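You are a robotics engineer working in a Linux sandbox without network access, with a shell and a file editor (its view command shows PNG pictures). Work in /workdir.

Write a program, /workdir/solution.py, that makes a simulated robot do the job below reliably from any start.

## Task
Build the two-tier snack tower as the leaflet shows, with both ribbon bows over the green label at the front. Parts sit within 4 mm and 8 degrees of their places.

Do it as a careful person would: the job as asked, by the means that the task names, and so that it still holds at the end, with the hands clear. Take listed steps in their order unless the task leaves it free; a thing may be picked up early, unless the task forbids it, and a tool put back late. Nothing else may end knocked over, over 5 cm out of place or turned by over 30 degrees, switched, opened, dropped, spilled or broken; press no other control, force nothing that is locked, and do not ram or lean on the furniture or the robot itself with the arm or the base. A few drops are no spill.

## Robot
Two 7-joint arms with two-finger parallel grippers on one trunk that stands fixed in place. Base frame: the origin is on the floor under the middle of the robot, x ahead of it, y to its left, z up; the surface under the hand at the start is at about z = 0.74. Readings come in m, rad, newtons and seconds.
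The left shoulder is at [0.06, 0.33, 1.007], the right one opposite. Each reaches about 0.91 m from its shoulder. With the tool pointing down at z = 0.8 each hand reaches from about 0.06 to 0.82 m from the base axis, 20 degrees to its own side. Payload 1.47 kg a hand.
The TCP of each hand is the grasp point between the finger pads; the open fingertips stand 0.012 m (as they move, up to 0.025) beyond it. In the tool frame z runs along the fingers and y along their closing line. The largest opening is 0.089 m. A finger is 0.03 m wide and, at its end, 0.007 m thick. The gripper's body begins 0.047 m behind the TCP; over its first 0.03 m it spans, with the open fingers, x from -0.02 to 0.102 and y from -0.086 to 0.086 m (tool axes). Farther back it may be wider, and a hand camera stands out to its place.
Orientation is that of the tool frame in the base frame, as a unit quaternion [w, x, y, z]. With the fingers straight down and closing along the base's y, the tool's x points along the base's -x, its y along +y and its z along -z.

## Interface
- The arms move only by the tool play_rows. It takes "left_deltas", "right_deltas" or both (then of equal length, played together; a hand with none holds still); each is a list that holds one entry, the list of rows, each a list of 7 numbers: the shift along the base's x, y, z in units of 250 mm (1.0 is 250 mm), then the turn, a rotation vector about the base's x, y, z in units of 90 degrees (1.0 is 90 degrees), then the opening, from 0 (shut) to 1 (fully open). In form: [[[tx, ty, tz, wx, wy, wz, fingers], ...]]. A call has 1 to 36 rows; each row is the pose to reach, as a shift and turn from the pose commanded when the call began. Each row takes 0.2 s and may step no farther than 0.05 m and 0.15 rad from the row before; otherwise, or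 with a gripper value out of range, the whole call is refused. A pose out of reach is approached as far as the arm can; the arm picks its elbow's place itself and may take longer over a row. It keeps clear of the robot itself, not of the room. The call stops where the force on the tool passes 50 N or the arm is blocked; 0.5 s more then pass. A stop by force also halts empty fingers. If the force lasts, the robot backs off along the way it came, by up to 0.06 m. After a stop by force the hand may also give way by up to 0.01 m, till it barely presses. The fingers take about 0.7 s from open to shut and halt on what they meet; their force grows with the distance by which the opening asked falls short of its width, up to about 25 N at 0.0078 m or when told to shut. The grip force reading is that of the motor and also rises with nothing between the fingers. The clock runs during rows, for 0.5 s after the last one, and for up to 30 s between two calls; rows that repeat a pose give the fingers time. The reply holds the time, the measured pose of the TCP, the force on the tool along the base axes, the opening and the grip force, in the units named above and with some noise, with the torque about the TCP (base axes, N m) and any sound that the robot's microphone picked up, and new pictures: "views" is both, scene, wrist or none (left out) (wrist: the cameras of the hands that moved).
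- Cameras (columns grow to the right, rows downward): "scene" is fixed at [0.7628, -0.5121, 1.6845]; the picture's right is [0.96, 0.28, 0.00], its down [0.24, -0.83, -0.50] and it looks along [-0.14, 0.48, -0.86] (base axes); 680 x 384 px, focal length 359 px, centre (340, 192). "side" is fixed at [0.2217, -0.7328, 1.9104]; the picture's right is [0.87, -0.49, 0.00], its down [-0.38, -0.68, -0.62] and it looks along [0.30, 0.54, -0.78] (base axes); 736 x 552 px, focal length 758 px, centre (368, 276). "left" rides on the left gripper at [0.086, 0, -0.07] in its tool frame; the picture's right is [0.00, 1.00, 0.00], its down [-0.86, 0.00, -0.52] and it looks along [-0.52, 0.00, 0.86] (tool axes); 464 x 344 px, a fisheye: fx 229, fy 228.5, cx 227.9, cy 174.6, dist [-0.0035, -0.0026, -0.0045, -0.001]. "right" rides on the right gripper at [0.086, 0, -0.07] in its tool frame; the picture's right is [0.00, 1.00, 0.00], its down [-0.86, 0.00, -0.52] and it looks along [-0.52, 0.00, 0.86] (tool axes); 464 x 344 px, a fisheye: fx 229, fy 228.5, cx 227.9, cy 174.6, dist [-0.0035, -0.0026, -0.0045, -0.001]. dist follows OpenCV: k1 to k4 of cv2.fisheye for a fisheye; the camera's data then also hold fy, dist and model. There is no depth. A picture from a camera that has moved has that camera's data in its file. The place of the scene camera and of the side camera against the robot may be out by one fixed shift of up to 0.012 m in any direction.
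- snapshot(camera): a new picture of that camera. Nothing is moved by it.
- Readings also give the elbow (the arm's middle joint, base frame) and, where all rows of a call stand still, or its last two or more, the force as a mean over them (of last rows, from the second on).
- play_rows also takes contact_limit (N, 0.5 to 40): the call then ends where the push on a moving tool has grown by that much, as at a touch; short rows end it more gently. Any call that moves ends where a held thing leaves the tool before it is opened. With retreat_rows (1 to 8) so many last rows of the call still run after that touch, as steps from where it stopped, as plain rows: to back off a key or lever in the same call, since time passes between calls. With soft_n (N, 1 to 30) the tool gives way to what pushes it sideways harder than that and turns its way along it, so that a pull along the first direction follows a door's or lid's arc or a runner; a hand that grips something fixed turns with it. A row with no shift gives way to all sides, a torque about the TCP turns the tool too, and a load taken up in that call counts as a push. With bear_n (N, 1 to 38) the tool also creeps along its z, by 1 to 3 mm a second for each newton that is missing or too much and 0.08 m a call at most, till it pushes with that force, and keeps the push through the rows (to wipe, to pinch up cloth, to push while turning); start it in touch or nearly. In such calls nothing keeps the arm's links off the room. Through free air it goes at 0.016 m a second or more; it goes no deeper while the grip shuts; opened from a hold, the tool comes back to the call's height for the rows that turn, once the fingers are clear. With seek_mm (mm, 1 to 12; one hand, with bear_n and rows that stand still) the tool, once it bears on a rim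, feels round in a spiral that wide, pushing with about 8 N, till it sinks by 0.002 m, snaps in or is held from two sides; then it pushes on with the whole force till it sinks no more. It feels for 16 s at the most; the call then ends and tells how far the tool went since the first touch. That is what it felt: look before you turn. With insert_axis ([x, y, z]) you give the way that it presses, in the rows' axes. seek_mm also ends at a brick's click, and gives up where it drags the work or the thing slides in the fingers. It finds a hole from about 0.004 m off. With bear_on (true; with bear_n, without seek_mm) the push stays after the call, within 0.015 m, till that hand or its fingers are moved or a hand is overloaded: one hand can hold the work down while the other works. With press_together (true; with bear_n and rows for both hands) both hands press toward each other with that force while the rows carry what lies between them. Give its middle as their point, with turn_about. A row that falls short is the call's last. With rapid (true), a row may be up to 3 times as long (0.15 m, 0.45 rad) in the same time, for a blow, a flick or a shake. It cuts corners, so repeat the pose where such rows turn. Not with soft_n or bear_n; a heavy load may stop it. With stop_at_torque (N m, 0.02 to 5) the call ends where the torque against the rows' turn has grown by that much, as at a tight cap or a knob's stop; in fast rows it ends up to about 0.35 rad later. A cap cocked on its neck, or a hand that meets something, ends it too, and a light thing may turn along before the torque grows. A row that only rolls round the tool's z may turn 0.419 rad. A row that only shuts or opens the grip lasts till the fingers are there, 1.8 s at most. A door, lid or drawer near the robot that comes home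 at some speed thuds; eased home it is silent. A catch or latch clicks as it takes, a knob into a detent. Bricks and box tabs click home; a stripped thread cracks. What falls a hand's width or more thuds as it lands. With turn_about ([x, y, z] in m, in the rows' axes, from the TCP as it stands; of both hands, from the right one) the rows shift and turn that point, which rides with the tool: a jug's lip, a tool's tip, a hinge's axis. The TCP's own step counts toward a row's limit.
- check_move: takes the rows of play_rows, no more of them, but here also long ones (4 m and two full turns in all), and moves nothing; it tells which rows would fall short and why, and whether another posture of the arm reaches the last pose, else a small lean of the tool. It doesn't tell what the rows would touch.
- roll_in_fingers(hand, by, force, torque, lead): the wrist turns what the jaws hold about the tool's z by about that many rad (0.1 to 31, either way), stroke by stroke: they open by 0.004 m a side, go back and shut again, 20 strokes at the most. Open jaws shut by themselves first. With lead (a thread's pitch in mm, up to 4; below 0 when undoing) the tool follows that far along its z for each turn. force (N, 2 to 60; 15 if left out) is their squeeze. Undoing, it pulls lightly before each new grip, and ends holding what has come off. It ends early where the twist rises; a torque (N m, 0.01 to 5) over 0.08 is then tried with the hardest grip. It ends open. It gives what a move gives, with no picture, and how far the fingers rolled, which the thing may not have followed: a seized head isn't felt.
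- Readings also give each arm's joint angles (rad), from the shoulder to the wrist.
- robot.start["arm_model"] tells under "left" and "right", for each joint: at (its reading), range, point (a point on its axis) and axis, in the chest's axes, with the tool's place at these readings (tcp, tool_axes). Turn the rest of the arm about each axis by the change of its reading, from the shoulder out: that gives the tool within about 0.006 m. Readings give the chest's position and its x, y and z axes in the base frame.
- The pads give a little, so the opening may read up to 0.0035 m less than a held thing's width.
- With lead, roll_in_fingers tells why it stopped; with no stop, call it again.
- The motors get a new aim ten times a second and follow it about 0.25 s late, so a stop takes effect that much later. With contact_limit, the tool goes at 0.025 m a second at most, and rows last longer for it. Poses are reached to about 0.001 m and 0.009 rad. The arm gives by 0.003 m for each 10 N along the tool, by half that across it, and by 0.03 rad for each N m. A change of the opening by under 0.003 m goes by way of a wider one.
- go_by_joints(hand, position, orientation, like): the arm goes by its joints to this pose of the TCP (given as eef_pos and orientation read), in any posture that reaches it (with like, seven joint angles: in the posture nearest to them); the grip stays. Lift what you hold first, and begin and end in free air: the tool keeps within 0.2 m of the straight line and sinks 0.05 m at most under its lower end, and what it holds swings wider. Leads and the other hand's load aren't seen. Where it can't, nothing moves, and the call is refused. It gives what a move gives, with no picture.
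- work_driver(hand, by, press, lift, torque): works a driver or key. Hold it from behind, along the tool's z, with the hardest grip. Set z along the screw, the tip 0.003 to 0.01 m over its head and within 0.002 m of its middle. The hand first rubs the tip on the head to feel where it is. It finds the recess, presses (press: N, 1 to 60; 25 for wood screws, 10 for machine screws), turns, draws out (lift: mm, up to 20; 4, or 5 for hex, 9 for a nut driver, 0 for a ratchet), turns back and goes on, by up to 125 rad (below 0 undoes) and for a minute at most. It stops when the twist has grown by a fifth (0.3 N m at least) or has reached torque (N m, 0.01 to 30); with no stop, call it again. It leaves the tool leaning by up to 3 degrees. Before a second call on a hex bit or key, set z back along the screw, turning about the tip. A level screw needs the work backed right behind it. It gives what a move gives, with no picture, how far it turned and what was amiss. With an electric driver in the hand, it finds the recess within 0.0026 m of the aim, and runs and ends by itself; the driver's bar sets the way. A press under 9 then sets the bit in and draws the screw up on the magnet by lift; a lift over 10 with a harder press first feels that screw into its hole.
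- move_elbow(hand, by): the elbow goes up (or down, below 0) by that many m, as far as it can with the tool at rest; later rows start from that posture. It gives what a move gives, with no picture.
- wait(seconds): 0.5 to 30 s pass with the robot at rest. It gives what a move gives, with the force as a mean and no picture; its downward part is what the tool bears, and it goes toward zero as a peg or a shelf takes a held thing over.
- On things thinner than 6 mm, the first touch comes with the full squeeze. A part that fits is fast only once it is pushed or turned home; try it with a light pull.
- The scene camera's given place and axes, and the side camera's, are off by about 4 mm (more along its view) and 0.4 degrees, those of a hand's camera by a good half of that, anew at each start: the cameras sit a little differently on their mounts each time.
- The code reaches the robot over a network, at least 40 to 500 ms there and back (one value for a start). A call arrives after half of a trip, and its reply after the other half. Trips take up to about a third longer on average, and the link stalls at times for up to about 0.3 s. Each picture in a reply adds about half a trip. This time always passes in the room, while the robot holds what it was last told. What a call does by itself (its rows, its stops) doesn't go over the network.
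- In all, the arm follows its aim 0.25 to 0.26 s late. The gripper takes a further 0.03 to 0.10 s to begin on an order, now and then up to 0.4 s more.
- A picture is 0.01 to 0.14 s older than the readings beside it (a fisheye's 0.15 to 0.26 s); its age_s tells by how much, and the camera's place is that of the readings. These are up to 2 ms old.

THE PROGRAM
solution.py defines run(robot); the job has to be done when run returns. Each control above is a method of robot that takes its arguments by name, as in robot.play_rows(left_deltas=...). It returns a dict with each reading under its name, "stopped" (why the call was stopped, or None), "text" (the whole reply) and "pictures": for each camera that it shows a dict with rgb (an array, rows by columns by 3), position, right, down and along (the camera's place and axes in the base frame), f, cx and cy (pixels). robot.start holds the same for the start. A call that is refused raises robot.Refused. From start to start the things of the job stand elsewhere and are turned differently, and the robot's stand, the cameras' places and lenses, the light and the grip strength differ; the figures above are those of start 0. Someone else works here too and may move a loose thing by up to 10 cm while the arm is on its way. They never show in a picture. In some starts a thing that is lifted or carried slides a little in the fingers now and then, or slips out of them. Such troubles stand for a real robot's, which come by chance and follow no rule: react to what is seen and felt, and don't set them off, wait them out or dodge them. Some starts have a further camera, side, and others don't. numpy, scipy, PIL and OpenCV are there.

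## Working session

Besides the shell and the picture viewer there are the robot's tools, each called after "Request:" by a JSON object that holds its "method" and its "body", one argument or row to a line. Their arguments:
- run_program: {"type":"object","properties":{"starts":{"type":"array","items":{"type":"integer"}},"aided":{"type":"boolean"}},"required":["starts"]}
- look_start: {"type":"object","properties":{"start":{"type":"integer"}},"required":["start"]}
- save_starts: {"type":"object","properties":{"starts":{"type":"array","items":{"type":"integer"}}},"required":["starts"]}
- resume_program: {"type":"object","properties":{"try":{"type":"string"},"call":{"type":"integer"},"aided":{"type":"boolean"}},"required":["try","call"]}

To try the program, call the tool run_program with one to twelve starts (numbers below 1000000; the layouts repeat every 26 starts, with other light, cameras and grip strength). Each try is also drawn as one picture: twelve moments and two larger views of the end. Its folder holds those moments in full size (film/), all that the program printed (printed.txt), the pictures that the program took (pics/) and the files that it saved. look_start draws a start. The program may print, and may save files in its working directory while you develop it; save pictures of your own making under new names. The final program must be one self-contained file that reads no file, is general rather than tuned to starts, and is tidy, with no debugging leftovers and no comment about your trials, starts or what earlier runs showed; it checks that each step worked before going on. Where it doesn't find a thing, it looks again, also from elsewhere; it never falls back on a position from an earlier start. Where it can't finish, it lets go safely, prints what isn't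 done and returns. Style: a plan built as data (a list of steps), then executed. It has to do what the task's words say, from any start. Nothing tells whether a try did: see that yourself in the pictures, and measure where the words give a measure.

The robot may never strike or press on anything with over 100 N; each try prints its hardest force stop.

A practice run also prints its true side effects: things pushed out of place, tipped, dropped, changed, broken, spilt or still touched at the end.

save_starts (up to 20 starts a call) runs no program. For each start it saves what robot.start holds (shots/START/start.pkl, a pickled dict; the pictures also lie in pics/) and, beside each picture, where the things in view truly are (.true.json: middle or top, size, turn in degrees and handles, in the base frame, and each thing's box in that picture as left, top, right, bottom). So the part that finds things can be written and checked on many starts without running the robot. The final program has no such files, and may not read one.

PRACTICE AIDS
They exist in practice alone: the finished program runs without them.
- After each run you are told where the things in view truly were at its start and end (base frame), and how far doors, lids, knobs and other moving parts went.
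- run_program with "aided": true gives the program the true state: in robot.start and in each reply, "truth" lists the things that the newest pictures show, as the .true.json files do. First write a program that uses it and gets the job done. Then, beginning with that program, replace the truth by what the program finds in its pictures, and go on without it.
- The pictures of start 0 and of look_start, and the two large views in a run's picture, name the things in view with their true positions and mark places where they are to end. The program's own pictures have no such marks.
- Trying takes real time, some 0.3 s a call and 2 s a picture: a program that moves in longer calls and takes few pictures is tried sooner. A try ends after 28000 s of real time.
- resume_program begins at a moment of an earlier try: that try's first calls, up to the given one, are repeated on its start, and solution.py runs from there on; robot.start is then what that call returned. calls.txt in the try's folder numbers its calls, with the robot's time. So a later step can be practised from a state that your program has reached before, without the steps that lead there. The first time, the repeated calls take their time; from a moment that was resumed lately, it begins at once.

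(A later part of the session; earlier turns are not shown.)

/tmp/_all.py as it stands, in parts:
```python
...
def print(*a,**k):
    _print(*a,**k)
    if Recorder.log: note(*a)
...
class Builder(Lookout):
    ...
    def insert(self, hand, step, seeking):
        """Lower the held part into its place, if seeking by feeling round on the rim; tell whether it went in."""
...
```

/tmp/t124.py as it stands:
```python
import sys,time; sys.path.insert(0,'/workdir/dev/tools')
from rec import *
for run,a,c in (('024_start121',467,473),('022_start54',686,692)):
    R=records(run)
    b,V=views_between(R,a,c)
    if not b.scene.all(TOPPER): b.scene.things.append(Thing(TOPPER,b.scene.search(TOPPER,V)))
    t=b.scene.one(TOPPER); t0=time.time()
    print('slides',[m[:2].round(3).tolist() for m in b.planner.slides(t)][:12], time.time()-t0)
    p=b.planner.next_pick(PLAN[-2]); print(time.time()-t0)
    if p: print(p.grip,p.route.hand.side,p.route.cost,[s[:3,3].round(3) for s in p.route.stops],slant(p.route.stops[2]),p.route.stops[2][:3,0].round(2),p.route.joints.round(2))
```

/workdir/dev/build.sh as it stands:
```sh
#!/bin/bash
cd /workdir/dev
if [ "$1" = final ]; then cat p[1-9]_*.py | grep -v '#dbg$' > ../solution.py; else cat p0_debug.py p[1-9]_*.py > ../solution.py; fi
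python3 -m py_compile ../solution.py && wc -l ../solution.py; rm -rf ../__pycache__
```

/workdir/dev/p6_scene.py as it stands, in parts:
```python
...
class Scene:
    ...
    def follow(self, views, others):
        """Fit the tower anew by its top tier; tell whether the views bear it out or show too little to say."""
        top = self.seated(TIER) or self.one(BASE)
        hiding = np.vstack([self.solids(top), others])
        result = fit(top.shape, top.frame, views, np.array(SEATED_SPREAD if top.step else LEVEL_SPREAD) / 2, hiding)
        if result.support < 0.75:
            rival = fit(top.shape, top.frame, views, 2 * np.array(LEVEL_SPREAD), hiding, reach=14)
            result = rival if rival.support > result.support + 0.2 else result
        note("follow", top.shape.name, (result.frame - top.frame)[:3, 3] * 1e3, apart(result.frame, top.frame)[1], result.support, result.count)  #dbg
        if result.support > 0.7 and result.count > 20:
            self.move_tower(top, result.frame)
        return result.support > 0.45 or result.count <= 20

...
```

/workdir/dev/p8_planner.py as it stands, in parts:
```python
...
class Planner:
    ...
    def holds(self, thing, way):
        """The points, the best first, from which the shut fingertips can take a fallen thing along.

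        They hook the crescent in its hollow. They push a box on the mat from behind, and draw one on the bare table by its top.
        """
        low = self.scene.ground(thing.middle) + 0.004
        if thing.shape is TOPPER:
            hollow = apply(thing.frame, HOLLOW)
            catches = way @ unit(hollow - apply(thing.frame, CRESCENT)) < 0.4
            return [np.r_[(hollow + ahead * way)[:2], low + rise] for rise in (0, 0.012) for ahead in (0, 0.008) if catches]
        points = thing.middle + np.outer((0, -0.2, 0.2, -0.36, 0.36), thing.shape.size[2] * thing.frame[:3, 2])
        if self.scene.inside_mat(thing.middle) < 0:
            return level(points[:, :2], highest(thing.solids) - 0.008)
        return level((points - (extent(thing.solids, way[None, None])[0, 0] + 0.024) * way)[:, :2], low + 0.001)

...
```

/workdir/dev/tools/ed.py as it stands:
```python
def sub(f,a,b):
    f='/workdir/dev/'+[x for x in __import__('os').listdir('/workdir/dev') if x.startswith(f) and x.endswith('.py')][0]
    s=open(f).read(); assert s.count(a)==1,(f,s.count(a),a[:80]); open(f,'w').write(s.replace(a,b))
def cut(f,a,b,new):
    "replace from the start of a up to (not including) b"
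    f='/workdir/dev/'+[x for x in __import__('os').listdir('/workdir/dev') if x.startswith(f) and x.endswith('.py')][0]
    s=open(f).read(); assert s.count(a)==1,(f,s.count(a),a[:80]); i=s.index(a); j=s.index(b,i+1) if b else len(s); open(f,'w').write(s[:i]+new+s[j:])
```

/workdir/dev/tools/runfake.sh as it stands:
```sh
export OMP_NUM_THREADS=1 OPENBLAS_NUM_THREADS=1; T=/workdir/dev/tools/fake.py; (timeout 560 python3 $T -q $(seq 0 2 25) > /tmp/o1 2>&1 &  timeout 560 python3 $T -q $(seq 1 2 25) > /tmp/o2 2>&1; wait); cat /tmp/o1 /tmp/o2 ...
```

```bash
cd /workdir/dev; python3 - <<'E'
import sys; sys.path.insert(0,'/workdir/dev/tools')
from ed import *
sub('p8',"""            return [np.r_[(hollow + ahead * way)[:2], low + rise] for rise in (0, 0.012) for ahead in (0, 0.008) if catches]
""","""            heights = low, max(low, hollow[2] - 0.01)
            return [np.r_[(hollow + ahead * way)[:2], height] for height in heights for ahead in (0, 0.008) if catches]
""")
E
./build.sh; python3 /tmp/t124.py 2>&1 | grep None | cut -c1-300
python3 - <<'E'
import sys,re,glob,numpy as np
for f in sorted(glob.glob('/workdir/runs/02[34]_*/notes.txt')):
    L=[l for l in open(f) if ' follow ' in l]
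    for i,l in enumerate(L):
        m=re.match(r'\[\d+\] follow (base|upper tier) \[(.*)\] (\S+) (\S+) (\S+)',l)
        if (np.linalg.norm(np.array(m[2].split(),float))>2.3 or float(m[3])>1.7) and float(m[4])>.7 and float(m[5])>20:
            print(f[14:26],l.strip()[:70],' NEXT',L[i+1].strip().replace('follow ','')[:70] if i+1<len(L) else '')
E
```

```text
2392 ../solution.py
None right 1.350475787065546 [array([ 0.709, -0.05 ,  0.99 ]), array([ 0.709, -0.05 ,  0.835]), array([ 0.709, -0.05 ,  0.795]), array([ 0.659, -0.137,  0.795])] 56.99999999999999 [0.24 0.49 0.84] [ 0.35  0.47 -0.1   1.64  1.33  0.74 -1.76]
None right 0.9721148926441958 [array([ 0.773, -0.229,  0.902]), array([ 0.773, -0.229,  0.822]), array([ 0.773, -0.229,  0.782]), array([ 0.687, -0.279,  0.782])] 29.999999999999993 [0.57 0.65 0.5 ] [ 0.09  0.69 -0.04  1.4   0.58  0.75 -1.15]
023_start104 [276] follow base [0.79 0.33 0.  ] 1.78 0.958 24  NEXT [283] base [ 0.15 -0.16  0.  ] 0.51 1 22
023_start105 [103] follow base [-5.12  3.16  0.  ] 1.01 0.936 234  NEXT [114] base [-0.26 -1.35  0.  ] 0.0979 1 212
023_start105 [223] follow base [-5.18 -4.3   0.  ] 0.588 0.837 92  NEXT [235] base [-0.05  0.51  0.  ] 0.0301 0.981 103
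023_start106 [280] follow base [-0.77  2.88  0.  ] 0.376 0.811 37  NEXT [282] base [ 0.06 -0.86  0.  ] 0.801 0.857 7
023_start108 [246] follow base [-4.78 -0.51  0.  ] 1.1 1 61  NEXT [279] base [0.5  0.25 0.  ] 0.047 1 70
023_start110 [228] follow base [-4.38 -0.74  0.  ] 0.635 0.851 74  NEXT [239] base [0.12 0.79 0.  ] 0.0919 0.975 81
023_start110 [257] follow base [-4.75  2.94  0.  ] 0.545 0.804 92  NEXT [270] base [-0.1   0.45  0.  ] 0.204 0.865 52
023_start112 [342] follow base [ 1.99 -3.58  0.  ] 1.1 0.707 41  NEXT [344] base [-1.38  0.05  0.  ] 0.00211 1 2
024_start107 [509] follow base [ 0.16 -0.25  0.  ] 1.87 0.844 32  NEXT [516] base [-0.71 -1.03  0.  ] 1.07 0.957 23
024_start117 [325] follow base [-1.34 -6.96  0.  ] 1.85 0.875 104  NEXT [337] base [-0.89 -0.51  0.  ] 0.413 0.928 83
024_start118 [289] follow base [-0.17 -0.15  0.  ] 2.08 0.96 25  NEXT [301] upper tier [-0.65  0.03  0.01] 0.158 1 102
024_start119 [204] follow base [-3.68  0.27  0.  ] 1.2 0.983 58  NEXT [215] base [ 0.013 -0.023  0.   ] 0.203 0.954 65
024_start120 [254] follow base [-3.34 -0.09  0.  ] 0.938 0.986 70  NEXT [266] base [-0.57  0.47  0.  ] 0.18 0.954 65
024_start123 [323] follow base [0.44 0.14 0.  ] 2.37 0.939 33  NEXT [330] base [ 0.39 -0.46  0.  ] 1.78 0.906 32
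024_start123 [330] follow base [ 0.39 -0.46  0.  ] 1.78 0.906 32  NEXT [332] base [-0.54  0.37  0.  ] 0.338 1 23
024_start124 [276] follow base [ 0.23 -0.2   0.  ] 1.89 0.968 31  NEXT [283] base [-0.63  3.6   0.  ] 1.07 0.828 29
024_start124 [283] follow base [-0.63  3.6   0.  ] 1.07 0.828 29  NEXT [285] base [ 0.62 -3.53  0.  ] 3.75 0.917 24
024_start124 [285] follow base [ 0.62 -3.53  0.  ] 3.75 0.917 24  NEXT [293] base [ 0.26 -0.19  0.  ] 0.124 1 23
024_start124 [314] follow base [-0.75 -0.18  0.  ] 1.72 1 34  NEXT [321] base [0.21 0.12 0.  ] 0.134 1 30
024_start125 [205] follow base [-5.91 -1.84  0.  ] 0.853 0.932 59  NEXT [216] base [ 0.18 -0.09  0.  ] 0.231 0.926 68
```

```bash
cd /workdir/dev; for a in "024_start119 204" "024_start117 325" "024_start125 205" "023_start105 103"; do set -- $a; grep -v SOUND ../runs/$1/notes.txt | grep -B9 -m1 "^\[$2\] follow" | cut -c1-140; echo; done
```

```text
[193] short left [ 0.0006 -0.0007  0.0199] stopped in row 5 (left hand): the force on the tool changed by as much as was asked; the c [ 0.  
[193] INSERT put a brown pack at the back left of the base [ 0.34 -0.1  16.87] 0.181 [ 0.   0.3 -1. ]
[196] follow base [ 0.11 -0.12  0.  ] 0.0803 1 102
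[196] measure brown pack [-0.1627  0.3927  0.6477] 0.158 0.98 51
[198] follow base [-0.28  0.07  0.  ] 0.0518 1 76
[200] short left [0.0003 0.     0.0183] stopped in row 5 (left hand): the force on the tool changed by as much as was asked; the c [ 0.5 -0.
[200] INSERT put a brown pack at the back left of the base [ 0.01  0.01 15.93] 0.154 [ 0.5 -0.4 -0.4]
[201] bear   [ 4.  -3.1  2.4]
[201] SOUGHT [-7.29  1.72 -0.58] 2.07 [ 4.  -3.1  2.4]
[204] follow base [-3.68  0.27  0.  ] 1.2 0.983 58

[313] short right [-0.0009  0.0005  0.0193] stopped in row 5 (right hand): the force on the tool changed by as much as was asked; the  [-0.1
[313] INSERT put a brown pack at the front right of the base [-0.9   0.18 16.76] 0.247 [-0.1  0.3  1.2]
[317] follow base [0.21 0.13 0.  ] 0.275 1 62
[317] measure brown pack [ 0.12 -1.49 -0.43] 0.317 0.927 41
[319] follow base [-0.2  -0.34  0.  ] 0.0192 1 49
[321] short right [-0.0001 -0.0004  0.0189] stopped in row 5 (right hand): the force on the tool changed by as much as was asked; the  [-0.4
[321] INSERT put a brown pack at the front right of the base [-0.74 -0.59 15.82] 0.463 [-0.4  0.2 -0.2]
[322] bear   [2.2 4.9 2.7]
[322] SOUGHT [-0.65 -8.46 -0.77] 1.68 [2.2 4.9 2.7]
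[325] follow base [-1.34 -6.96  0.  ] 1.85 0.875 104

[193] short left [-0.0001 -0.0002  0.0188] stopped in row 6 (left hand): the force on the tool changed by as much as was asked; the c [ 0.7 
[193] INSERT put a brown pack at the back left of the base [-0.13 -0.09 16.33] 0.059 [ 0.7  0.4 -0.5]
[197] follow base [-0.09  0.58  0.  ] 0.0434 1 105
[197] measure brown pack [-0.03 -0.01 -0.27] 0.128 0.93 43
[199] follow base [ 0.25 -0.21  0.  ] 0.111 0.986 72
[201] short left [0.0006 0.0001 0.0195] stopped in row 5 (left hand): the force on the tool changed by as much as was asked; the c [-0.2  0.
[201] INSERT put a brown pack at the back left of the base [ 0.13  0.09 16.71] 0.238 [-0.2  0.1  0.8]
[202] bear   [ 6.4 -1.   3.3]
[202] SOUGHT [-8.22 -0.53 -0.6 ] 1.78 [ 6.4 -1.   3.3]
[205] follow base [-5.91 -1.84  0.  ] 0.853 0.932 59

[90] INSERT put a green pack at the back of the base [ 0.03 -0.31 14.88] 0.231 [-0.5  1.2  0. ]
[94] follow base [0.06 0.13 0.  ] 0.0197 1 244
[94] measure green pack [-0.04 -0.32  0.02] 0.652 0.977 43
[96] follow base [-0.25 -0.2   0.  ] 0.0241 0.983 178
[98] short left [ 0.0001 -0.0004  0.0187] stopped in row 6 (left hand): the force on the tool changed by as much as was asked; the c [ 0.4  
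[98] INSERT put a green pack at the back of the base [ 0.14 -0.28 15.14] 0.17 [ 0.4  0.6 -0.8]
[99] bear   [-4.4 -3.8  7. ]
[99] SOUGHT [-5.37  5.65 -2.12] 1.21 [-4.4 -3.8  7. ]
[101] short left [ 0.0019  0.0074 -0.0054] None [-0.3 -0.4 -0.3]
[103] follow base [-5.12  3.16  0.  ] 1.01 0.936 234
```

```bash
cd /workdir/dev; python3 - <<'E'
import sys; sys.path.insert(0,'/workdir/dev/tools')
from ed import *
sub('p6',"if result.support > 0.7 and result.count > 20:","if result.support > 0.7 and result.count > 35:")
E
./build.sh; time bash tools/runfake.sh | paste - - | cut -c1-150
```

```text
2392 ../solution.py
== 0: left 0 picks 18 x0 cpu 13 clock 428	== 2: left 0 picks 18 x0 cpu 13 clock 445
== 4: left 0 picks 25 x1 cpu 23 clock 674	== 6: left 0 picks 20 x0 cpu 14 clock 506
== 8: left 0 picks 22 x0 cpu 16 clock 580	== 10: left 0 picks 20 x1 cpu 13 clock 507
== 12: left 0 picks 18 x0 cpu 11 clock 390	== 14: left 0 picks 20 x0 cpu 11 clock 496
== 16: left 0 picks 19 x0 cpu 11 clock 457	== 18: left 0 picks 20 x0 cpu 13 clock 498
== 20: left 0 picks 18 x0 cpu 11 clock 422	== 22: left 0 picks 21 x0 cpu 13 clock 531
== 24: left 0 picks 22 x0 cpu 17 clock 576	== 1: left 0 picks 18 x0 cpu 13 clock 402
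== 3: left 0 picks 25 x0 cpu 24 clock 693	== 5: left 0 picks 20 x0 cpu 13 clock 490
== 7: left 0 picks 19 x0 cpu 12 clock 455	== 9: left 0 picks 21 x1 cpu 13 clock 512
== 11: left 0 picks 21 x0 cpu 12 clock 504	== 13: left 0 picks 23 x1 cpu 17 clock 615
== 15: left 0 picks 20 x0 cpu 13 clock 470	== 17: left 0 picks 18 x0 cpu 11 clock 421
== 19: left 0 picks 22 x1 cpu 16 clock 560	== 21: left 0 picks 20 x0 cpu 12 clock 485
== 23: left 0 picks 20 x0 cpu 11 clock 486	== 25: left 0 picks 22 x1 cpu 13 clock 556
real	3m1.417s
user	5m57.241s
sys	0m2.272s
```

```bash
cd /workdir/dev; cat tools/ends.py; python3 tools/ends.py 024
```

```text
import sys; sys.path.insert(0,'/workdir/dev/tools')
from rec import *
ims=[]
for d in sorted(glob.glob(f'/workdir/runs/{sys.argv[1]}_*'))[int(sys.argv[2]) if len(sys.argv)>2 else 0:][:6]:
    pics=sorted([p for p in glob.glob(d+'/pics/*.png')],key=lambda p:int(os.path.basename(p).split('_')[0]))[-3:]
    for p in pics:
        im=cv2.imread(p)[:,:,::-1][0:260,92:372].copy(); im=cv2.resize(im,None,fx=1.15,fy=1.15,interpolation=cv2.INTER_CUBIC)
        cv2.putText(im,os.path.basename(d)[4:],(5,20),0,.6,(255,255,255),2); ims.append(im)
sheet(ims,6 if len(ims)>9 else 3)
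```

Request:
{"method": "run_program", "body": {
  "starts": [126,127,128,129,130,131,132,133,134,135,136,137]
}}

```text
start 126: the program ran to its end; ended at 955 s after 515 calls; force stops 0; side effects: none; picture: runs/027_start126/film.png
truly, at the start (base frame, m): tower base middle [0.595, 0.04, 0.765], turned -90.0 degrees; pandan wafer pack middle [0.742, 0.502, 0.786], turned 105.0 degrees; chocolate wafer pack middle [0.518, 0.539, 0.751], turned 3.0 degrees; pandan wafer pack middle [0.595, 0.453, 0.795], turned -107.0 degrees; chocolate wafer pack middle [0.546, 0.313, 0.795], turned 73.0 degrees; pandan wafer pack middle [0.386, 0.147, 0.786], turned 178.0 degrees; chocolate wafer pack middle [0.672, 0.186, 0.795], turned -7.0 degrees; pandan wafer pack middle [0.841, 0.424, 0.786], turned -154.0 degrees; chocolate wafer pack middle [0.727, 0.185, 0.795], turned 8.0 degrees; toffee bar middle [0.623, 0.37, 0.784], turned -157.0 degrees; toffee bar middle [0.749, 0.351, 0.784], turned 101.0 degrees; toffee bar middle [0.586, 0.239, 0.784], turned -1.0 degrees; toffee bar middle [0.88, 0.329, 0.775], turned 170.0 degrees; card column middle [0.927, -0.26, 0.787], turned 151.0 degrees; upper tier middle [0.69, -0.15, 0.799], turned -90.0 degrees; large ribbon hoop middle [0.581, -0.29, 0.762], turned -90.0 degrees
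truly, at the end (base frame, m): tower base middle [0.595, 0.04, 0.765], turned -90.0 degrees; pandan wafer pack middle [0.595, 0.106, 0.809], turned -180.0 degrees; chocolate wafer pack middle [0.548, 0.088, 0.809], turned -135.0 degrees; pandan wafer pack middle [0.596, -0.026, 0.809], turned 0.0 degrees; chocolate wafer pack middle [0.641, -0.006, 0.809], turned -135.0 degrees; pandan wafer pack middle [0.662, 0.039, 0.809], turned -90.0 degrees; chocolate wafer pack middle [0.549, -0.006, 0.809], turned -45.0 degrees; pandan wafer pack middle [0.53, 0.04, 0.809], turned -90.0 degrees; chocolate wafer pack middle [0.643, 0.087, 0.809], turned -45.0 degrees; toffee bar middle [0.631, 0.04, 0.9], turned 91.0 degrees; toffee bar middle [0.595, 0.076, 0.9], turned -180.0 degrees; toffee bar middle [0.595, 0.003, 0.9], turned -1.0 degrees; toffee bar middle [0.559, 0.039, 0.9], turned 90.0 degrees; card column middle [0.595, 0.04, 0.81], turned 0.0 degrees; upper tier middle [0.595, 0.04, 0.897], turned 0.0 degrees; large ribbon hoop middle [0.586, 0.041, 0.794], turned -89.0 degrees
The tower is built.

start 127: the program ran to its end; ended at 824 s after 494 calls; force stops 0; side effects: none; picture: runs/027_start127/film.png
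truly, at the start (base frame, m): tower base middle [0.565, 0.001, 0.765], turned -83.0 degrees; pandan wafer pack middle [0.819, 0.37, 0.795], turned -102.0 degrees; chocolate wafer pack middle [0.854, 0.251, 0.786], turned -84.0 degrees; pandan wafer pack middle [0.511, 0.274, 0.795], turned -80.0 degrees; chocolate wafer pack middle [0.737, 0.122, 0.795], turned -72.0 degrees; pandan wafer pack middle [0.941, 0.31, 0.786], turned -82.0 degrees; chocolate wafer pack middle [0.544, 0.178, 0.795], turned 97.0 degrees; pandan wafer pack middle [0.686, 0.437, 0.786], turned 22.0 degrees; chocolate wafer pack middle [0.65, 0.273, 0.795], turned -92.0 degrees; toffee bar middle [0.473, 0.449, 0.775], turned 168.0 degrees; toffee bar middle [0.568, 0.309, 0.784], turned 55.0 degrees; toffee bar middle [0.615, 0.365, 0.784], turned -25.0 degrees; toffee bar middle [0.649, 0.151, 0.784], turned 3.0 degrees; card column middle [0.626, -0.202, 0.796], turned -25.0 degrees; upper tier middle [0.74, -0.2, 0.799], turned -90.0 degrees; large ribbon hoop middle [0.631, -0.34, 0.762], turned -90.0 degrees
truly, at the end (base frame, m): tower base middle [0.583, 0.008, 0.765], turned -91.0 degrees; pandan wafer pack middle [0.584, 0.075, 0.809], turned 0.0 degrees; chocolate wafer pack middle [0.536, 0.056, 0.809], turned -136.0 degrees; pandan wafer pack middle [0.582, -0.058, 0.809], turned 179.0 degrees; chocolate wafer pack middle [0.536, -0.038, 0.809], turned -46.0 degrees; pandan wafer pack middle [0.516, 0.009, 0.809], turned 90.0 degrees; chocolate wafer pack middle [0.629, -0.039, 0.809], turned 44.0 degrees; pandan wafer pack middle [0.649, 0.007, 0.809], turned -90.0 degrees; chocolate wafer pack middle [0.631, 0.054, 0.809], turned -45.0 degrees; toffee bar middle [0.548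, 0.008, 0.9], turned -91.0 degrees; toffee bar middle [0.62, 0.007, 0.9], turned 89.0 degrees; toffee bar middle [0.583, -0.029, 0.9], turned -1.0 degrees; toffee bar middle [0.584, 0.044, 0.9], turned -1.0 degrees; card column middle [0.583, 0.008, 0.81], turned -91.0 degrees; upper tier middle [0.584, 0.008, 0.897], turned -1.0 degrees; large ribbon hoop middle [0.573, 0.009, 0.794], turned -90.0 degrees
Trouble, put a brown pack at the front left of the base: the brown pack slipped out of the fingers.
The tower is built.

start 128: the program ran to its end; ended at 875 s after 523 calls; force stops 0; side effects: none; picture: runs/027_start128/film.png
truly, at the start (base frame, m): tower base middle [0.698, -0.042, 0.765], turned -180.0 degrees; pandan wafer pack middle [0.638, 0.297, 0.795], turned 43.0 degrees; chocolate wafer pack middle [0.822, 0.351, 0.786], turned 121.0 degrees; pandan wafer pack middle [0.539, 0.056, 0.795], turned 142.0 degrees; chocolate wafer pack middle [0.657, 0.395, 0.786], turned 55.0 degrees; pandan wafer pack middle [0.743, 0.27, 0.795], turned -55.0 degrees; chocolate wafer pack middle [0.436, 0.162, 0.751], turned -81.0 degrees; pandan wafer pack middle [0.88, 0.277, 0.786], turned 24.0 degrees; chocolate wafer pack middle [0.574, 0.137, 0.795], turned 26.0 degrees; toffee bar middle [0.904, 0.199, 0.775], turned -6.0 degrees; toffee bar middle [0.759, 0.219, 0.784], turned -37.0 degrees; toffee bar middle [0.571, 0.195, 0.784], turned 143.0 degrees; toffee bar middle [0.442, -0.017, 0.756], turned 131.0 degrees; card column middle [0.569, -0.277, 0.796], turned 145.0 degrees; upper tier middle [0.74, -0.3, 0.799], turned -90.0 degrees; large ribbon hoop middle [0.631, -0.44, 0.762], turned -90.0 degrees
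truly, at the end (base frame, m): tower base middle [0.649, -0.039, 0.765], turned -89.0 degrees; pandan wafer pack middle [0.65, -0.105, 0.809], turned -179.0 degrees; chocolate wafer pack middle [0.602, -0.086, 0.809], turned 135.0 degrees; pandan wafer pack middle [0.715, -0.038, 0.809], turned 91.0 degrees; chocolate wafer pack middle [0.694, 0.009, 0.809], turned 136.0 degrees; pandan wafer pack middle [0.649, 0.027, 0.809], turned 1.0 degrees; chocolate wafer pack middle [0.602, 0.007, 0.809], turned 46.0 degrees; pandan wafer pack middle [0.584, -0.04, 0.809], turned -89.0 degrees; chocolate wafer pack middle [0.696, -0.085, 0.809], turned 45.0 degrees; toffee bar middle [0.65, -0.003, 0.9], turned 180.0 degrees; toffee bar middle [0.649, -0.074, 0.9], turned 0.0 degrees; toffee bar middle [0.685, -0.039, 0.9], turned 90.0 degrees; toffee bar middle [0.614, -0.038, 0.9], turned 90.0 degrees; card column middle [0.649, -0.039, 0.81], turned 0.0 degrees; upper tier middle [0.65, -0.038, 0.897], turned 180.0 degrees; large ribbon hoop middle [0.641, -0.038, 0.794], turned -89.0 degrees
The tower is built.

start 129: the program ran to its end; ended at 962 s after 512 calls; force stops 0; side effects: none; picture: runs/027_start129/film.png
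truly, at the start (base frame, m): tower base middle [0.595, 0.04, 0.765], turned -90.0 degrees; pandan wafer pack middle [0.773, 0.331, 0.795], turned -142.0 degrees; chocolate wafer pack middle [0.615, 0.176, 0.795], turned 11.0 degrees; pandan wafer pack middle [0.855, 0.427, 0.759], turned -9.0 degrees; chocolate wafer pack middle [0.669, 0.201, 0.795], turned 168.0 degrees; pandan wafer pack middle [0.753, 0.253, 0.795], turned -70.0 degrees; chocolate wafer pack middle [0.505, 0.538, 0.759], turned 170.0 degrees; pandan wafer pack middle [0.458, 0.285, 0.795], turned -54.0 degrees; chocolate wafer pack middle [0.385, 0.225, 0.751], turned -99.0 degrees; toffee bar middle [0.698, 0.521, 0.775], turned -93.0 degrees; toffee bar middle [0.606, 0.386, 0.784], turned -99.0 degrees; toffee bar middle [0.461, 0.384, 0.784], turned 15.0 degrees; toffee bar middle [0.737, 0.097, 0.784], turned 43.0 degrees; card column middle [0.475, -0.155, 0.796], turned 160.0 degrees; upper tier middle [0.69, -0.15, 0.799], turned -90.0 degrees; large ribbon hoop middle [0.581, -0.29, 0.762], turned -90.0 degrees
truly, at the end (base frame, m): tower base middle [0.595, 0.04, 0.765], turned -90.0 degrees; pandan wafer pack middle [0.594, 0.107, 0.809], turned 0.0 degrees; chocolate wafer pack middle [0.643, 0.087, 0.809], turned -45.0 degrees; pandan wafer pack middle [0.529, 0.04, 0.809], turned -90.0 degrees; chocolate wafer pack middle [0.642, -0.006, 0.809], turned -135.0 degrees; pandan wafer pack middle [0.661, 0.04, 0.809], turned -90.0 degrees; chocolate wafer pack middle [0.548, -0.007, 0.809], turned -45.0 degrees; pandan wafer pack middle [0.595, -0.026, 0.809], turned 0.0 degrees; chocolate wafer pack middle [0.549, 0.087, 0.809], turned -135.0 degrees; toffee bar middle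 [0.597, 0.004, 0.9], turned 2.0 degrees; toffee bar middle [0.595, 0.076, 0.9], turned -179.0 degrees; toffee bar middle [0.632, 0.041, 0.9], turned -89.0 degrees; toffee bar middle [0.56, 0.04, 0.9], turned 91.0 degrees; card column middle [0.596, 0.041, 0.81], turned -179.0 degrees; upper tier middle [0.596, 0.041, 0.897], turned -89.0 degrees; large ribbon hoop middle [0.585, 0.041, 0.794], turned -91.0 degrees
The tower is built.

start 130: the program ran to its end; ended at 756 s after 429 calls; force stops 0; side effects: none; picture: runs/027_start130/film.png
truly, at the start (base frame, m): tower base middle [0.564, 0.008, 0.765], turned -90.0 degrees; pandan wafer pack middle [0.772, 0.279, 0.795], turned -174.0 degrees; chocolate wafer pack middle [0.459, 0.226, 0.795], turned -43.0 degrees; pandan wafer pack middle [0.539, 0.165, 0.795], turned -174.0 degrees; chocolate wafer pack middle [0.729, 0.337, 0.795], turned -132.0 degrees; pandan wafer pack middle [0.75, -0.05, 0.795], turned -63.0 degrees; chocolate wafer pack middle [0.601, 0.326, 0.795], turned 176.0 degrees; pandan wafer pack middle [0.488, 0.314, 0.795], turned 128.0 degrees; chocolate wafer pack middle [0.844, 0.248, 0.786], turned 34.0 degrees; toffee bar middle [0.571, 0.268, 0.784], turned 11.0 degrees; toffee bar middle [0.411, 0.42, 0.775], turned -76.0 degrees; toffee bar middle [0.334, 0.076, 0.775], turned 148.0 degrees; toffee bar middle [0.665, 0.161, 0.784], turned 156.0 degrees; card column middle [0.504, -0.159, 0.796], turned 47.0 degrees; upper tier middle [0.69, -0.2, 0.799], turned -90.0 degrees; large ribbon hoop middle [0.58, -0.34, 0.762], turned -90.0 degrees
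truly, at the end (base frame, m): tower base middle [0.562, 0.007, 0.765], turned -89.0 degrees; pandan wafer pack middle [0.56, 0.073, 0.809], turned -179.0 degrees; chocolate wafer pack middle [0.516, -0.041, 0.809], turned -44.0 degrees; pandan wafer pack middle [0.628, 0.009, 0.809], turned 92.0 degrees; chocolate wafer pack middle [0.609, -0.039, 0.809], turned -134.0 degrees; pandan wafer pack middle [0.496, 0.005, 0.809], turned -88.0 degrees; chocolate wafer pack middle [0.606, 0.054, 0.809], turned 136.0 degrees; pandan wafer pack middle [0.564, -0.06, 0.809], turned -179.0 degrees; chocolate wafer pack middle [0.513, 0.053, 0.809], turned -134.0 degrees; toffee bar middle [0.598, 0.007, 0.9], turned -89.0 degrees; toffee bar middle [0.561, 0.042, 0.9], turned -179.0 degrees; toffee bar middle [0.563, -0.03, 0.9], turned 1.0 degrees; toffee bar middle [0.527, 0.006, 0.9], turned 92.0 degrees; card column middle [0.562, 0.007, 0.81], turned -179.0 degrees; upper tier middle [0.562, 0.006, 0.897], turned 1.0 degrees; large ribbon hoop middle [0.552, 0.007, 0.794], turned -89.0 degrees
The tower is built.

start 131: the program ran to its end; ended at 1044 s after 578 calls; force stops 0; side effects: none; picture: runs/027_start131/film.png
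truly, at the start (base frame, m): tower base middle [0.663, 0.056, 0.765], turned 178.0 degrees; pandan wafer pack middle [0.8, 0.368, 0.786], turned 56.0 degrees; chocolate wafer pack middle [0.681, 0.351, 0.795], turned 39.0 degrees; pandan wafer pack middle [0.483, 0.515, 0.786], turned -61.0 degrees; chocolate wafer pack middle [0.576, 0.414, 0.795], turned -31.0 degrees; pandan wafer pack middle [0.457, 0.411, 0.795], turned 116.0 degrees; chocolate wafer pack middle [0.617, 0.2, 0.795], turned 15.0 degrees; pandan wafer pack middle [0.739, 0.359, 0.795], turned 27.0 degrees; chocolate wafer pack middle [0.72, 0.501, 0.786], turned -38.0 degrees; toffee bar middle [0.467, 0.359, 0.784], turned -130.0 degrees; toffee bar middle [0.505, 0.42, 0.784], turned -55.0 degrees; toffee bar middle [0.503, 0.117, 0.784], turned 22.0 degrees; toffee bar middle [0.478, 0.048, 0.784], turned -58.0 degrees; card column middle [0.498, -0.122, 0.796], turned 28.0 degrees; upper tier middle [0.69, -0.15, 0.799], turned -90.0 degrees; large ribbon hoop middle [0.58, -0.29, 0.762], turned -90.0 degrees
truly, at the end (base frame, m): tower base middle [0.634, 0.059, 0.765], turned -84.0 degrees; pandan wafer pack middle [0.568, 0.052, 0.809], turned -84.0 degrees; chocolate wafer pack middle [0.361, -0.002, 0.786], turned 170.0 degrees; pandan wafer pack middle [0.641, -0.006, 0.809], turned -174.0 degrees; chocolate wafer pack middle [0.593, 0.007, 0.809], turned 143.0 degrees; pandan wafer pack middle [0.627, 0.124, 0.809], turned 6.0 degrees; chocolate wafer pack middle [0.686, 0.017, 0.809], turned -129.0 degrees; pandan wafer pack middle [0.7, 0.066, 0.809], turned -84.0 degrees; chocolate wafer pack middle [0.583, 0.101, 0.809], turned 51.0 degrees; toffee bar middle [0.467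, 0.359, 0.784], turned -130.0 degrees; toffee bar middle [0.505, 0.42, 0.784], turned -55.0 degrees; toffee bar middle [0.503, 0.117, 0.784], turned 22.0 degrees; toffee bar middle [0.478, 0.048, 0.784], turned -58.0 degrees; card column middle [0.634, 0.059, 0.81], turned 96.0 degrees; upper tier middle [0.701, -0.076, 0.808], turned -164.0 degrees; large ribbon hoop middle [0.582, -0.091, 0.788], turned -140.0 degrees
Trouble, lower the large hoop round the packs: the large hoop slipped out of the fingers.
Trouble, put a green pack at the right of the base: the base is not where it was.
Trouble, put a green pack at the right of the base: the brown pack is not where it was.
Trouble, put a green pack at the right of the base: the fingers met something at the brown pack.
Trouble, put a green pack at the right of the base: the brown pack is not where it was.
Trouble, put a green pack at the right of the base: the fingers met something at the brown pack.
Trouble, put a green pack at the right of the base: the green pack is not where it was.
Trouble, put a green pack at the right of the base: the brown pack cannot be gripped as planned.
Trouble, put a green pack at the right of the base: the fingers met something at the brown pack.
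Trouble, put a green pack at the right of the base: the brown pack cannot be gripped as planned.
Trouble, put a green pack at the right of the base: the fingers met something at the brown pack.
Trouble, put a green pack at the right of the base: the brown pack cannot be gripped as planned.
Trouble, put a green pack at the right of the base: the base is not where it was.
Not done: put a green pack at the right of the base.
Not done: put a brown pack at the back right of the base.
Not done: put a brown pack at the back left of the base.
Not done: put a brown pack at the front right of the base.
Not done: lower the large hoop round the packs.
Not done: set the upper tier on the column.
Not done: put a toffee bar at the back of the upper tier.
Not done: put a toffee bar at the right of the upper tier.
Not done: put a toffee bar at the left of the upper tier.
Not done: put a toffee bar at the front of the upper tier.
Not done: lower the small hoop round the bars.
Not done: put the crescent in the post.
Not done: check the whole tower.

start 132: the program ran to its end; ended at 877 s after 419 calls; force stops 0; side effects: none; picture: runs/027_start132/film.png
truly, at the start (base frame, m): tower base middle [0.595, -0.16, 0.765], turned -90.0 degrees; pandan wafer pack middle [0.77, 0.096, 0.795], turned 133.0 degrees; chocolate wafer pack middle [0.597, 0.111, 0.795], turned -95.0 degrees; pandan wafer pack middle [0.569, 0.012, 0.795], turned 64.0 degrees; chocolate wafer pack middle [0.746, 0.198, 0.795], turned -50.0 degrees; pandan wafer pack middle [0.691, 0.322, 0.786], turned 18.0 degrees; chocolate wafer pack middle [0.63, 0.316, 0.786], turned -108.0 degrees; pandan wafer pack middle [0.388, -0.01, 0.759], turned -11.0 degrees; chocolate wafer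 pack middle [0.634, 0.217, 0.795], turned 110.0 degrees; toffee bar middle [0.491, 0.217, 0.784], turned -98.0 degrees; toffee bar middle [0.76, 0.316, 0.775], turned 53.0 degrees; toffee bar middle [0.748, -0.139, 0.784], turned -23.0 degrees; toffee bar middle [0.773, 0.151, 0.784], turned 4.0 degrees; card column middle [0.469, -0.335, 0.796], turned 88.0 degrees; upper tier middle [0.69, -0.35, 0.799], turned -90.0 degrees; large ribbon hoop middle [0.581, -0.49, 0.762], turned -90.0 degrees
truly, at the end (base frame, m): tower base middle [0.595, -0.16, 0.765], turned -90.0 degrees; pandan wafer pack middle [0.595, -0.226, 0.809], turned 0.0 degrees; chocolate wafer pack middle [0.642, -0.207, 0.809], turned -135.0 degrees; pandan wafer pack middle [0.661, -0.16, 0.809], turned 90.0 degrees; chocolate wafer pack middle [0.548, -0.207, 0.809], turned -45.0 degrees; pandan wafer pack middle [0.595, -0.094, 0.809], turned 180.0 degrees; chocolate wafer pack middle [0.548, -0.113, 0.809], turned 45.0 degrees; pandan wafer pack middle [0.529, -0.16, 0.809], turned -90.0 degrees; chocolate wafer pack middle [0.642, -0.113, 0.809], turned -45.0 degrees; toffee bar middle [0.633, -0.158, 0.9], turned 90.0 degrees; toffee bar middle [0.596, -0.124, 0.9], turned 0.0 degrees; toffee bar middle [0.597, -0.195, 0.9], turned 0.0 degrees; toffee bar middle [0.56, -0.16, 0.9], turned 90.0 degrees; card column middle [0.596, -0.16, 0.81], turned -179.0 degrees; upper tier middle [0.596, -0.159, 0.897], turned -180.0 degrees; large ribbon hoop middle [0.586, -0.158, 0.794], turned -91.0 degrees
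The tower is built.

start 133: the program ran to its end; ended at 1515 s after 739 calls; force stops 0; side effects: none; picture: runs/027_start133/film.png
truly, at the start (base frame, m): tower base middle [0.591, -0.05, 0.765], turned -90.0 degrees; pandan wafer pack middle [0.852, 0.185, 0.759], turned -94.0 degrees; chocolate wafer pack middle [0.836, 0.262, 0.759], turned 161.0 degrees; pandan wafer pack middle [0.643, 0.204, 0.795], turned 47.0 degrees; chocolate wafer pack middle [0.779, 0.449, 0.759], turned 170.0 degrees; pandan wafer pack middle [0.748, -0.05, 0.795], turned -112.0 degrees; chocolate wafer pack middle [0.383, 0.24, 0.759], turned -92.0 degrees; pandan wafer pack middle [0.611, 0.283, 0.795], turned 82.0 degrees; chocolate wafer pack middle [0.693, 0.206, 0.795], turned 73.0 degrees; toffee bar middle [0.51, 0.105, 0.784], turned 175.0 degrees; toffee bar middle [0.592, 0.192, 0.784], turned 27.0 degrees; toffee bar middle [0.531, 0.264, 0.784], turned -162.0 degrees; toffee bar middle [0.455, 0.009, 0.784], turned 56.0 degrees; card column middle [0.491, -0.23, 0.796], turned -5.0 degrees; upper tier middle [0.687, -0.239, 0.799], turned -90.0 degrees; large ribbon hoop middle [0.577, -0.38, 0.762], turned -90.0 degrees
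truly, at the end (base frame, m): tower base middle [0.591, -0.049, 0.765], turned -90.0 degrees; pandan wafer pack middle [0.525, -0.049, 0.809], turned 90.0 degrees; chocolate wafer pack middle [0.544, -0.002, 0.809], turned 45.0 degrees; pandan wafer pack middle [0.591, 0.016, 0.809], turned 0.0 degrees; chocolate wafer pack middle [0.545, -0.097, 0.809], turned 135.0 degrees; pandan wafer pack middle [0.592, -0.116, 0.809], turned 0.0 degrees; chocolate wafer pack middle [0.638, -0.002, 0.809], turned -45.0 degrees; pandan wafer pack middle [0.657, -0.05, 0.809], turned -90.0 degrees; chocolate wafer pack middle [0.639, -0.096, 0.809], turned 45.0 degrees; toffee bar middle [0.593, -0.085, 0.9], turned 180.0 degrees; toffee bar middle [0.557, -0.049, 0.9], turned 90.0 degrees; toffee bar middle [0.592, -0.013, 0.9], turned -180.0 degrees; toffee bar middle [0.629, -0.049, 0.9], turned -90.0 degrees; card column middle [0.592, -0.049, 0.81], turned 0.0 degrees; upper tier middle [0.593, -0.048, 0.897], turned -90.0 degrees; large ribbon hoop middle [0.582, -0.048, 0.794], turned -90.0 degrees
Trouble, put the crescent in the post: the crescent topper is not where it was.
The tower is built.

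start 134: the program ran to its end; ended at 1258 s after 664 calls; force stops 0; side effects: none; picture: runs/027_start134/film.png
truly, at the start (base frame, m): tower base middle [0.595, 0.04, 0.765], turned -90.0 degrees; pandan wafer pack middle [0.382, 0.316, 0.751], turned -91.0 degrees; chocolate wafer pack middle [0.69, 0.593, 0.759], turned -180.0 degrees; pandan wafer pack middle [0.688, 0.509, 0.77], turned 179.0 degrees; chocolate wafer pack middle [0.909, 0.337, 0.786], turned 112.0 degrees; pandan wafer pack middle [0.853, 0.318, 0.786], turned -148.0 degrees; chocolate wafer pack middle [0.647, 0.193, 0.795], turned -179.0 degrees; pandan wafer pack middle [0.594, 0.541, 0.786], turned 6.0 degrees; chocolate wafer pack middle [0.509, 0.212, 0.795], turned 136.0 degrees; toffee bar middle [0.617, 0.476, 0.775], turned 180.0 degrees; toffee bar middle [0.503, 0.422, 0.784], turned -179.0 degrees; toffee bar middle [0.518, 0.506, 0.748], turned 5.0 degrees; toffee bar middle [0.835, 0.362, 0.748], turned -86.0 degrees; card column middle [0.468, -0.139, 0.796], turned -12.0 degrees; upper tier middle [0.69, -0.15, 0.799], turned -90.0 degrees; large ribbon hoop middle [0.58, -0.29, 0.762], turned -90.0 degrees
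truly, at the end (base frame, m): tower base middle [0.592, 0.029, 0.765], turned -91.0 degrees; pandan wafer pack middle [0.527, 0.03, 0.809], turned 89.0 degrees; chocolate wafer pack middle [0.545, 0.076, 0.809], turned 44.0 degrees; pandan wafer pack middle [0.592, 0.095, 0.809], turned 179.0 degrees; chocolate wafer pack middle [0.544, -0.018, 0.809], turned -46.0 degrees; pandan wafer pack middle [0.591, -0.037, 0.809], turned 178.0 degrees; chocolate wafer pack middle [0.638, -0.017, 0.809], turned -136.0 degrees; pandan wafer pack middle [0.658, 0.029, 0.809], turned 89.0 degrees; chocolate wafer pack middle [0.639, 0.075, 0.809], turned 134.0 degrees; toffee bar middle [0.628, 0.03, 0.9], turned -88.0 degrees; toffee bar middle [0.593, -0.006, 0.9], turned 1.0 degrees; toffee bar middle [0.591, 0.065, 0.9], turned -178.0 degrees; toffee bar middle [0.555, 0.029, 0.9], turned -89.0 degrees; card column middle [0.592, 0.029, 0.81], turned 90.0 degrees; upper tier middle [0.592, 0.029, 0.897], turned 1.0 degrees; large ribbon hoop middle [0.582, 0.031, 0.794], turned -91.0 degrees
Trouble, put a green pack at the right of the base: the green pack looks different from close by.
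The tower is built.

start 135: the program ran to its end; ended at 762 s after 456 calls; force stops 0; side effects: none; picture: runs/027_start135/film.png
truly, at the start (base frame, m): tower base middle [0.475, 0.078, 0.765], turned 66.0 degrees; pandan wafer pack middle [0.836, 0.322, 0.751], turned -86.0 degrees; chocolate wafer pack middle [0.566, 0.539, 0.786], turned 89.0 degrees; pandan wafer pack middle [0.645, 0.407, 0.795], turned -50.0 degrees; chocolate wafer pack middle [0.617, 0.529, 0.786], turned -80.0 degrees; pandan wafer pack middle [0.647, 0.343, 0.795], turned 76.0 degrees; chocolate wafer pack middle [0.487, 0.277, 0.795], turned -96.0 degrees; pandan wafer pack middle [0.595, 0.396, 0.795], turned 107.0 degrees; chocolate wafer pack middle [0.799, 0.399, 0.786], turned 60.0 degrees; toffee bar middle [0.67, 0.188, 0.784], turned -34.0 degrees; toffee bar middle [0.667, 0.539, 0.775], turned -106.0 degrees; toffee bar middle [0.754, 0.117, 0.784], turned 119.0 degrees; toffee bar middle [0.493, 0.34, 0.784], turned -98.0 degrees; card column middle [0.468, -0.135, 0.796], turned 135.0 degrees; upper tier middle [0.69, -0.15, 0.799], turned -90.0 degrees; large ribbon hoop middle [0.58, -0.29, 0.762], turned -90.0 degrees
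truly, at the end (base frame, m): tower base middle [0.521, 0.076, 0.765], turned -90.0 degrees; pandan wafer pack middle [0.456, 0.076, 0.809], turned -90.0 degrees; chocolate wafer pack middle [0.474, 0.029, 0.809], turned 135.0 degrees; pandan wafer pack middle [0.522, 0.01, 0.809], turned 0.0 degrees; chocolate wafer pack middle [0.569, 0.123, 0.809], turned -45.0 degrees; pandan wafer pack middle [0.52, 0.143, 0.809], turned 0.0 degrees; chocolate wafer pack middle [0.567, 0.03, 0.809], turned 45.0 degrees; pandan wafer pack middle [0.587, 0.077, 0.809], turned 90.0 degrees; chocolate wafer pack middle [0.474, 0.123, 0.809], turned -135.0 degrees; toffee bar middle [0.52, 0.113, 0.9], turned 179.0 degrees; toffee bar middle [0.52, 0.04, 0.9], turned -1.0 degrees; toffee bar middle [0.485, 0.076, 0.9], turned 90.0 degrees; toffee bar middle [0.556, 0.077, 0.9], turned -90.0 degrees; card column middle [0.521, 0.077, 0.81], turned 180.0 degrees; upper tier middle [0.52, 0.076, 0.897], turned 180.0 degrees; large ribbon hoop middle [0.511, 0.076, 0.794], turned -90.0 degrees
The tower is built.

start 136: the program ran to its end; ended at 955 s after 510 calls; force stops 0; side effects: none; picture: runs/027_start136/film.png
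truly, at the start (base frame, m): tower base middle [0.595, -0.06, 0.765], turned -90.0 degrees; pandan wafer pack middle [0.621, 0.284, 0.795], turned 163.0 degrees; chocolate wafer pack middle [0.614, 0.401, 0.786], turned 20.0 degrees; pandan wafer pack middle [0.562, 0.191, 0.795], turned 35.0 degrees; chocolate wafer pack middle [0.699, 0.2, 0.795], turned 151.0 degrees; pandan wafer pack middle [0.508, 0.442, 0.786], turned -40.0 degrees; chocolate wafer pack middle [0.463, 0.134, 0.795], turned -164.0 degrees; pandan wafer pack middle [0.881, 0.183, 0.786], turned -138.0 degrees; chocolate wafer pack middle [0.799, 0.342, 0.786], turned 4.0 degrees; toffee bar middle [0.737, 0.062, 0.784], turned -56.0 degrees; toffee bar middle [0.5, 0.348, 0.784], turned -98.0 degrees; toffee bar middle [0.727, 0.418, 0.748], turned 173.0 degrees; toffee bar middle [0.677, 0.139, 0.784], turned -157.0 degrees; card column middle [0.562, -0.209, 0.796], turned -40.0 degrees; upper tier middle [0.69, -0.25, 0.799], turned -90.0 degrees; large ribbon hoop middle [0.581, -0.39, 0.762], turned -90.0 degrees
truly, at the end (base frame, m): tower base middle [0.595, -0.06, 0.765], turned -90.0 degrees; pandan wafer pack middle [0.596, 0.007, 0.809], turned 0.0 degrees; chocolate wafer pack middle [0.642, -0.013, 0.809], turned -45.0 degrees; pandan wafer pack middle [0.596, -0.126, 0.809], turned 0.0 degrees; chocolate wafer pack middle [0.549, -0.107, 0.809], turned 135.0 degrees; pandan wafer pack middle [0.662, -0.06, 0.809], turned 90.0 degrees; chocolate wafer pack middle [0.642, -0.106, 0.809], turned -135.0 degrees; pandan wafer pack middle [0.529, -0.06, 0.809], turned -90.0 degrees; chocolate wafer pack middle [0.547, -0.013, 0.809], turned -135.0 degrees; toffee bar middle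 [0.596, -0.096, 0.9], turned 0.0 degrees; toffee bar middle [0.632, -0.059, 0.9], turned 89.0 degrees; toffee bar middle [0.56, -0.06, 0.9], turned 90.0 degrees; toffee bar middle [0.595, -0.023, 0.9], turned 0.0 degrees; card column middle [0.596, -0.06, 0.81], turned -90.0 degrees; upper tier middle [0.596, -0.059, 0.897], turned 90.0 degrees; large ribbon hoop middle [0.586, -0.057, 0.794], turned -90.0 degrees
Trouble, put a green pack at the front of the base: the green pack slipped out of the fingers.
Trouble, put the crescent in the post: the crescent topper slipped out of the fingers.
Trouble, put the crescent in the post: the crescent topper is not where it was.
The tower is built.

start 137: the program ran to its end; ended at 864 s after 489 calls; force stops 0; side effects: none; picture: runs/027_start137/film.png
truly, at the start (base frame, m): tower base middle [0.595, -0.01, 0.765], turned -90.0 degrees; pandan wafer pack middle [0.733, 0.098, 0.795], turned -90.0 degrees; chocolate wafer pack middle [0.584, 0.306, 0.795], turned 180.0 degrees; pandan wafer pack middle [0.75, 0.483, 0.786], turned 116.0 degrees; chocolate wafer pack middle [0.649, 0.234, 0.795], turned 131.0 degrees; pandan wafer pack middle [0.601, 0.181, 0.795], turned -12.0 degrees; chocolate wafer pack middle [0.655, 0.464, 0.786], turned -155.0 degrees; pandan wafer pack middle [0.505, 0.205, 0.795], turned 130.0 degrees; chocolate wafer pack middle [0.833, 0.355, 0.751], turned -87.0 degrees; toffee bar middle [0.505, 0.312, 0.784], turned 49.0 degrees; toffee bar middle [0.474, 0.382, 0.784], turned -156.0 degrees; toffee bar middle [0.648, 0.348, 0.784], turned -55.0 degrees; toffee bar middle [0.606, 0.248, 0.784], turned 96.0 degrees; card column middle [0.503, -0.177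, 0.796], turned -168.0 degrees; upper tier middle [0.69, -0.2, 0.799], turned -90.0 degrees; large ribbon hoop middle [0.58, -0.34, 0.762], turned -90.0 degrees
truly, at the end (base frame, m): tower base middle [0.595, -0.01, 0.765], turned -90.0 degrees; pandan wafer pack middle [0.53, -0.01, 0.809], turned -90.0 degrees; chocolate wafer pack middle [0.642, -0.057, 0.809], turned 45.0 degrees; pandan wafer pack middle [0.595, 0.057, 0.809], turned 0.0 degrees; chocolate wafer pack middle [0.549, -0.057, 0.809], turned 135.0 degrees; pandan wafer pack middle [0.596, -0.077, 0.809], turned 0.0 degrees; chocolate wafer pack middle [0.642, 0.037, 0.809], turned 135.0 degrees; pandan wafer pack middle [0.662, -0.01, 0.809], turned 90.0 degrees; chocolate wafer pack middle [0.548, 0.038, 0.809], turned 45.0 degrees; toffee bar middle [0.595, -0.046, 0.9], turned 0.0 degrees; toffee bar middle [0.595, 0.027, 0.9], turned -180.0 degrees; toffee bar middle [0.559, -0.01, 0.9], turned 90.0 degrees; toffee bar middle [0.63, -0.009, 0.9], turned -90.0 degrees; card column middle [0.595, -0.01, 0.81], turned -90.0 degrees; upper tier middle [0.595, -0.01, 0.897], turned -90.0 degrees; large ribbon hoop middle [0.586, -0.009, 0.794], turned -90.0 degrees
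Trouble, put a green pack at the right of the base: the green pack slipped out of the fingers.
Trouble, put a brown pack at the front left of the base: the brown pack slipped out of the fingers.
Trouble, put a toffee bar at the front of the upper tier: the toffee bar slipped out of the fingers.
The tower is built.
```

```bash
cd /workdir/dev; n=$(grep -n -m1 "large hoop slipped" ../runs/027_start131/notes.txt | cut -d: -f1); tail -n +$((n-5)) ../runs/027_start131/notes.txt | grep -v SOUND | head -42 | cut -c1-135
```

```text
[245] STEP lower the large hoop round the packs 436
[245] fetch right large hoop [ 0.581  -0.2904  0.762 ] slant 15 0.058 0.008 2.63
[249] track large hoop [-0.03 -0.44  0.  ] 0.0551 0.942 190
[253] gripped 0.0001 [-0.5166 -0.419  -0.8844] 0.343 [-0.1 -0.2  0.6]
[256] short right [ 0.0019 -0.019   0.0016] stopped (right hand): the held thing left the tool; the commanded pose is now the measured 
[256] Trouble, lower the large hoop round the packs: the large hoop slipped out of the fingers.
[263] gone upper tier [ 0.6898 -0.1504  0.799 ] 1191 4726 0.187 386
[263] gone base [0.6246 0.0344 0.781 ] 1370 1009 0.341 138
[263] gone green pack [ 0.6256 -0.0322  0.8091] 297 1066 0.373 83
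[263] search upper tier resting [ 0.7012 -0.0768  0.8078] 0.976 2.71 0.84
[263] search green pack resting [ 0.6398 -0.0093  0.8296] 0.997 2.09 0.51
[263] search green pack leaning [ 0.6342 -0.0065  0.8443] 0.913 2.27 0.52
[271] gone base [0.6246 0.0344 0.781 ] 2262 4355 0.22 227
[271] gone brown pack [0.6709 0.0808 0.8091] 548 2607 0.296 186
[271] gone green pack [ 0.6342 -0.0065  0.8443] 2389 2196 0.261 165
[271] search green pack resting [ 0.6416 -0.0069  0.8089] 1 2.88 0.9
[271] search brown pack resting [0.6749 0.1105 0.8091] 1 2.53 0.81
[271] missing ['large hoop']
[293] gone base [0.6246 0.0344 0.781 ] 4227 4661 0.3 626
[293] missing ['large hoop']
[315] gone base [0.6246 0.0344 0.781 ] 3293 4275 0.285 512
[315] STEP put a green pack at the right of the base 559
[315] fetch left brown pack [0.6749 0.1105 0.8091] slant 1.54 0.038 0.007 1.39
[318] gone base [0.6246 0.0344 0.781 ] 1484 2547 0.159 44
[318] gone green pack [0.6911 0.0344 0.8091] 885 2794 0.304 56
[318] gone brown pack [ 0.6715 -0.0126  0.809 ] 447 1517 0.135 37
[318] Trouble, put a green pack at the right of the base: the base is not where it was.
[325] gone base [0.6246 0.0344 0.781 ] 2916 4080 0.232 246
[331] gone base [0.6246 0.0344 0.781 ] 3112 4978 0.204 235
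[331] missing ['large hoop']
[353] gone base [0.6246 0.0344 0.781 ] 4143 4765 0.345 612
[353] missing ['large hoop']
[375] gone base [0.6246 0.0344 0.781 ] 3244 4084 0.308 546
[375] gone brown pack [ 0.6715 -0.0126  0.809 ] 704 2324 0.339 177
[375] STEP put a green pack at the right of the base 662
[375] fetch left green pack [ 0.6416 -0.0069  0.8089] slant 0.399 0.038 0.007 1.18
[378] gone base [0.6246 0.0344 0.781 ] 1077 5450 0.253 83
[378] gone brown pack [0.578  0.0808 0.8092] 667 2902 0.229 70
[378] Trouble, put a green pack at the right of the base: the brown pack is not where it was.
[385] gone base [0.6246 0.0344 0.781 ] 2253 2485 0.303 218
[385] search brown pack resting [ 0.5992 -0.0005  0.8081] 0.967 2.31 0.54
[385] search brown pack leaning [ 0.5992 -0.0005  0.8081] 0.967 2.31 0.54
```

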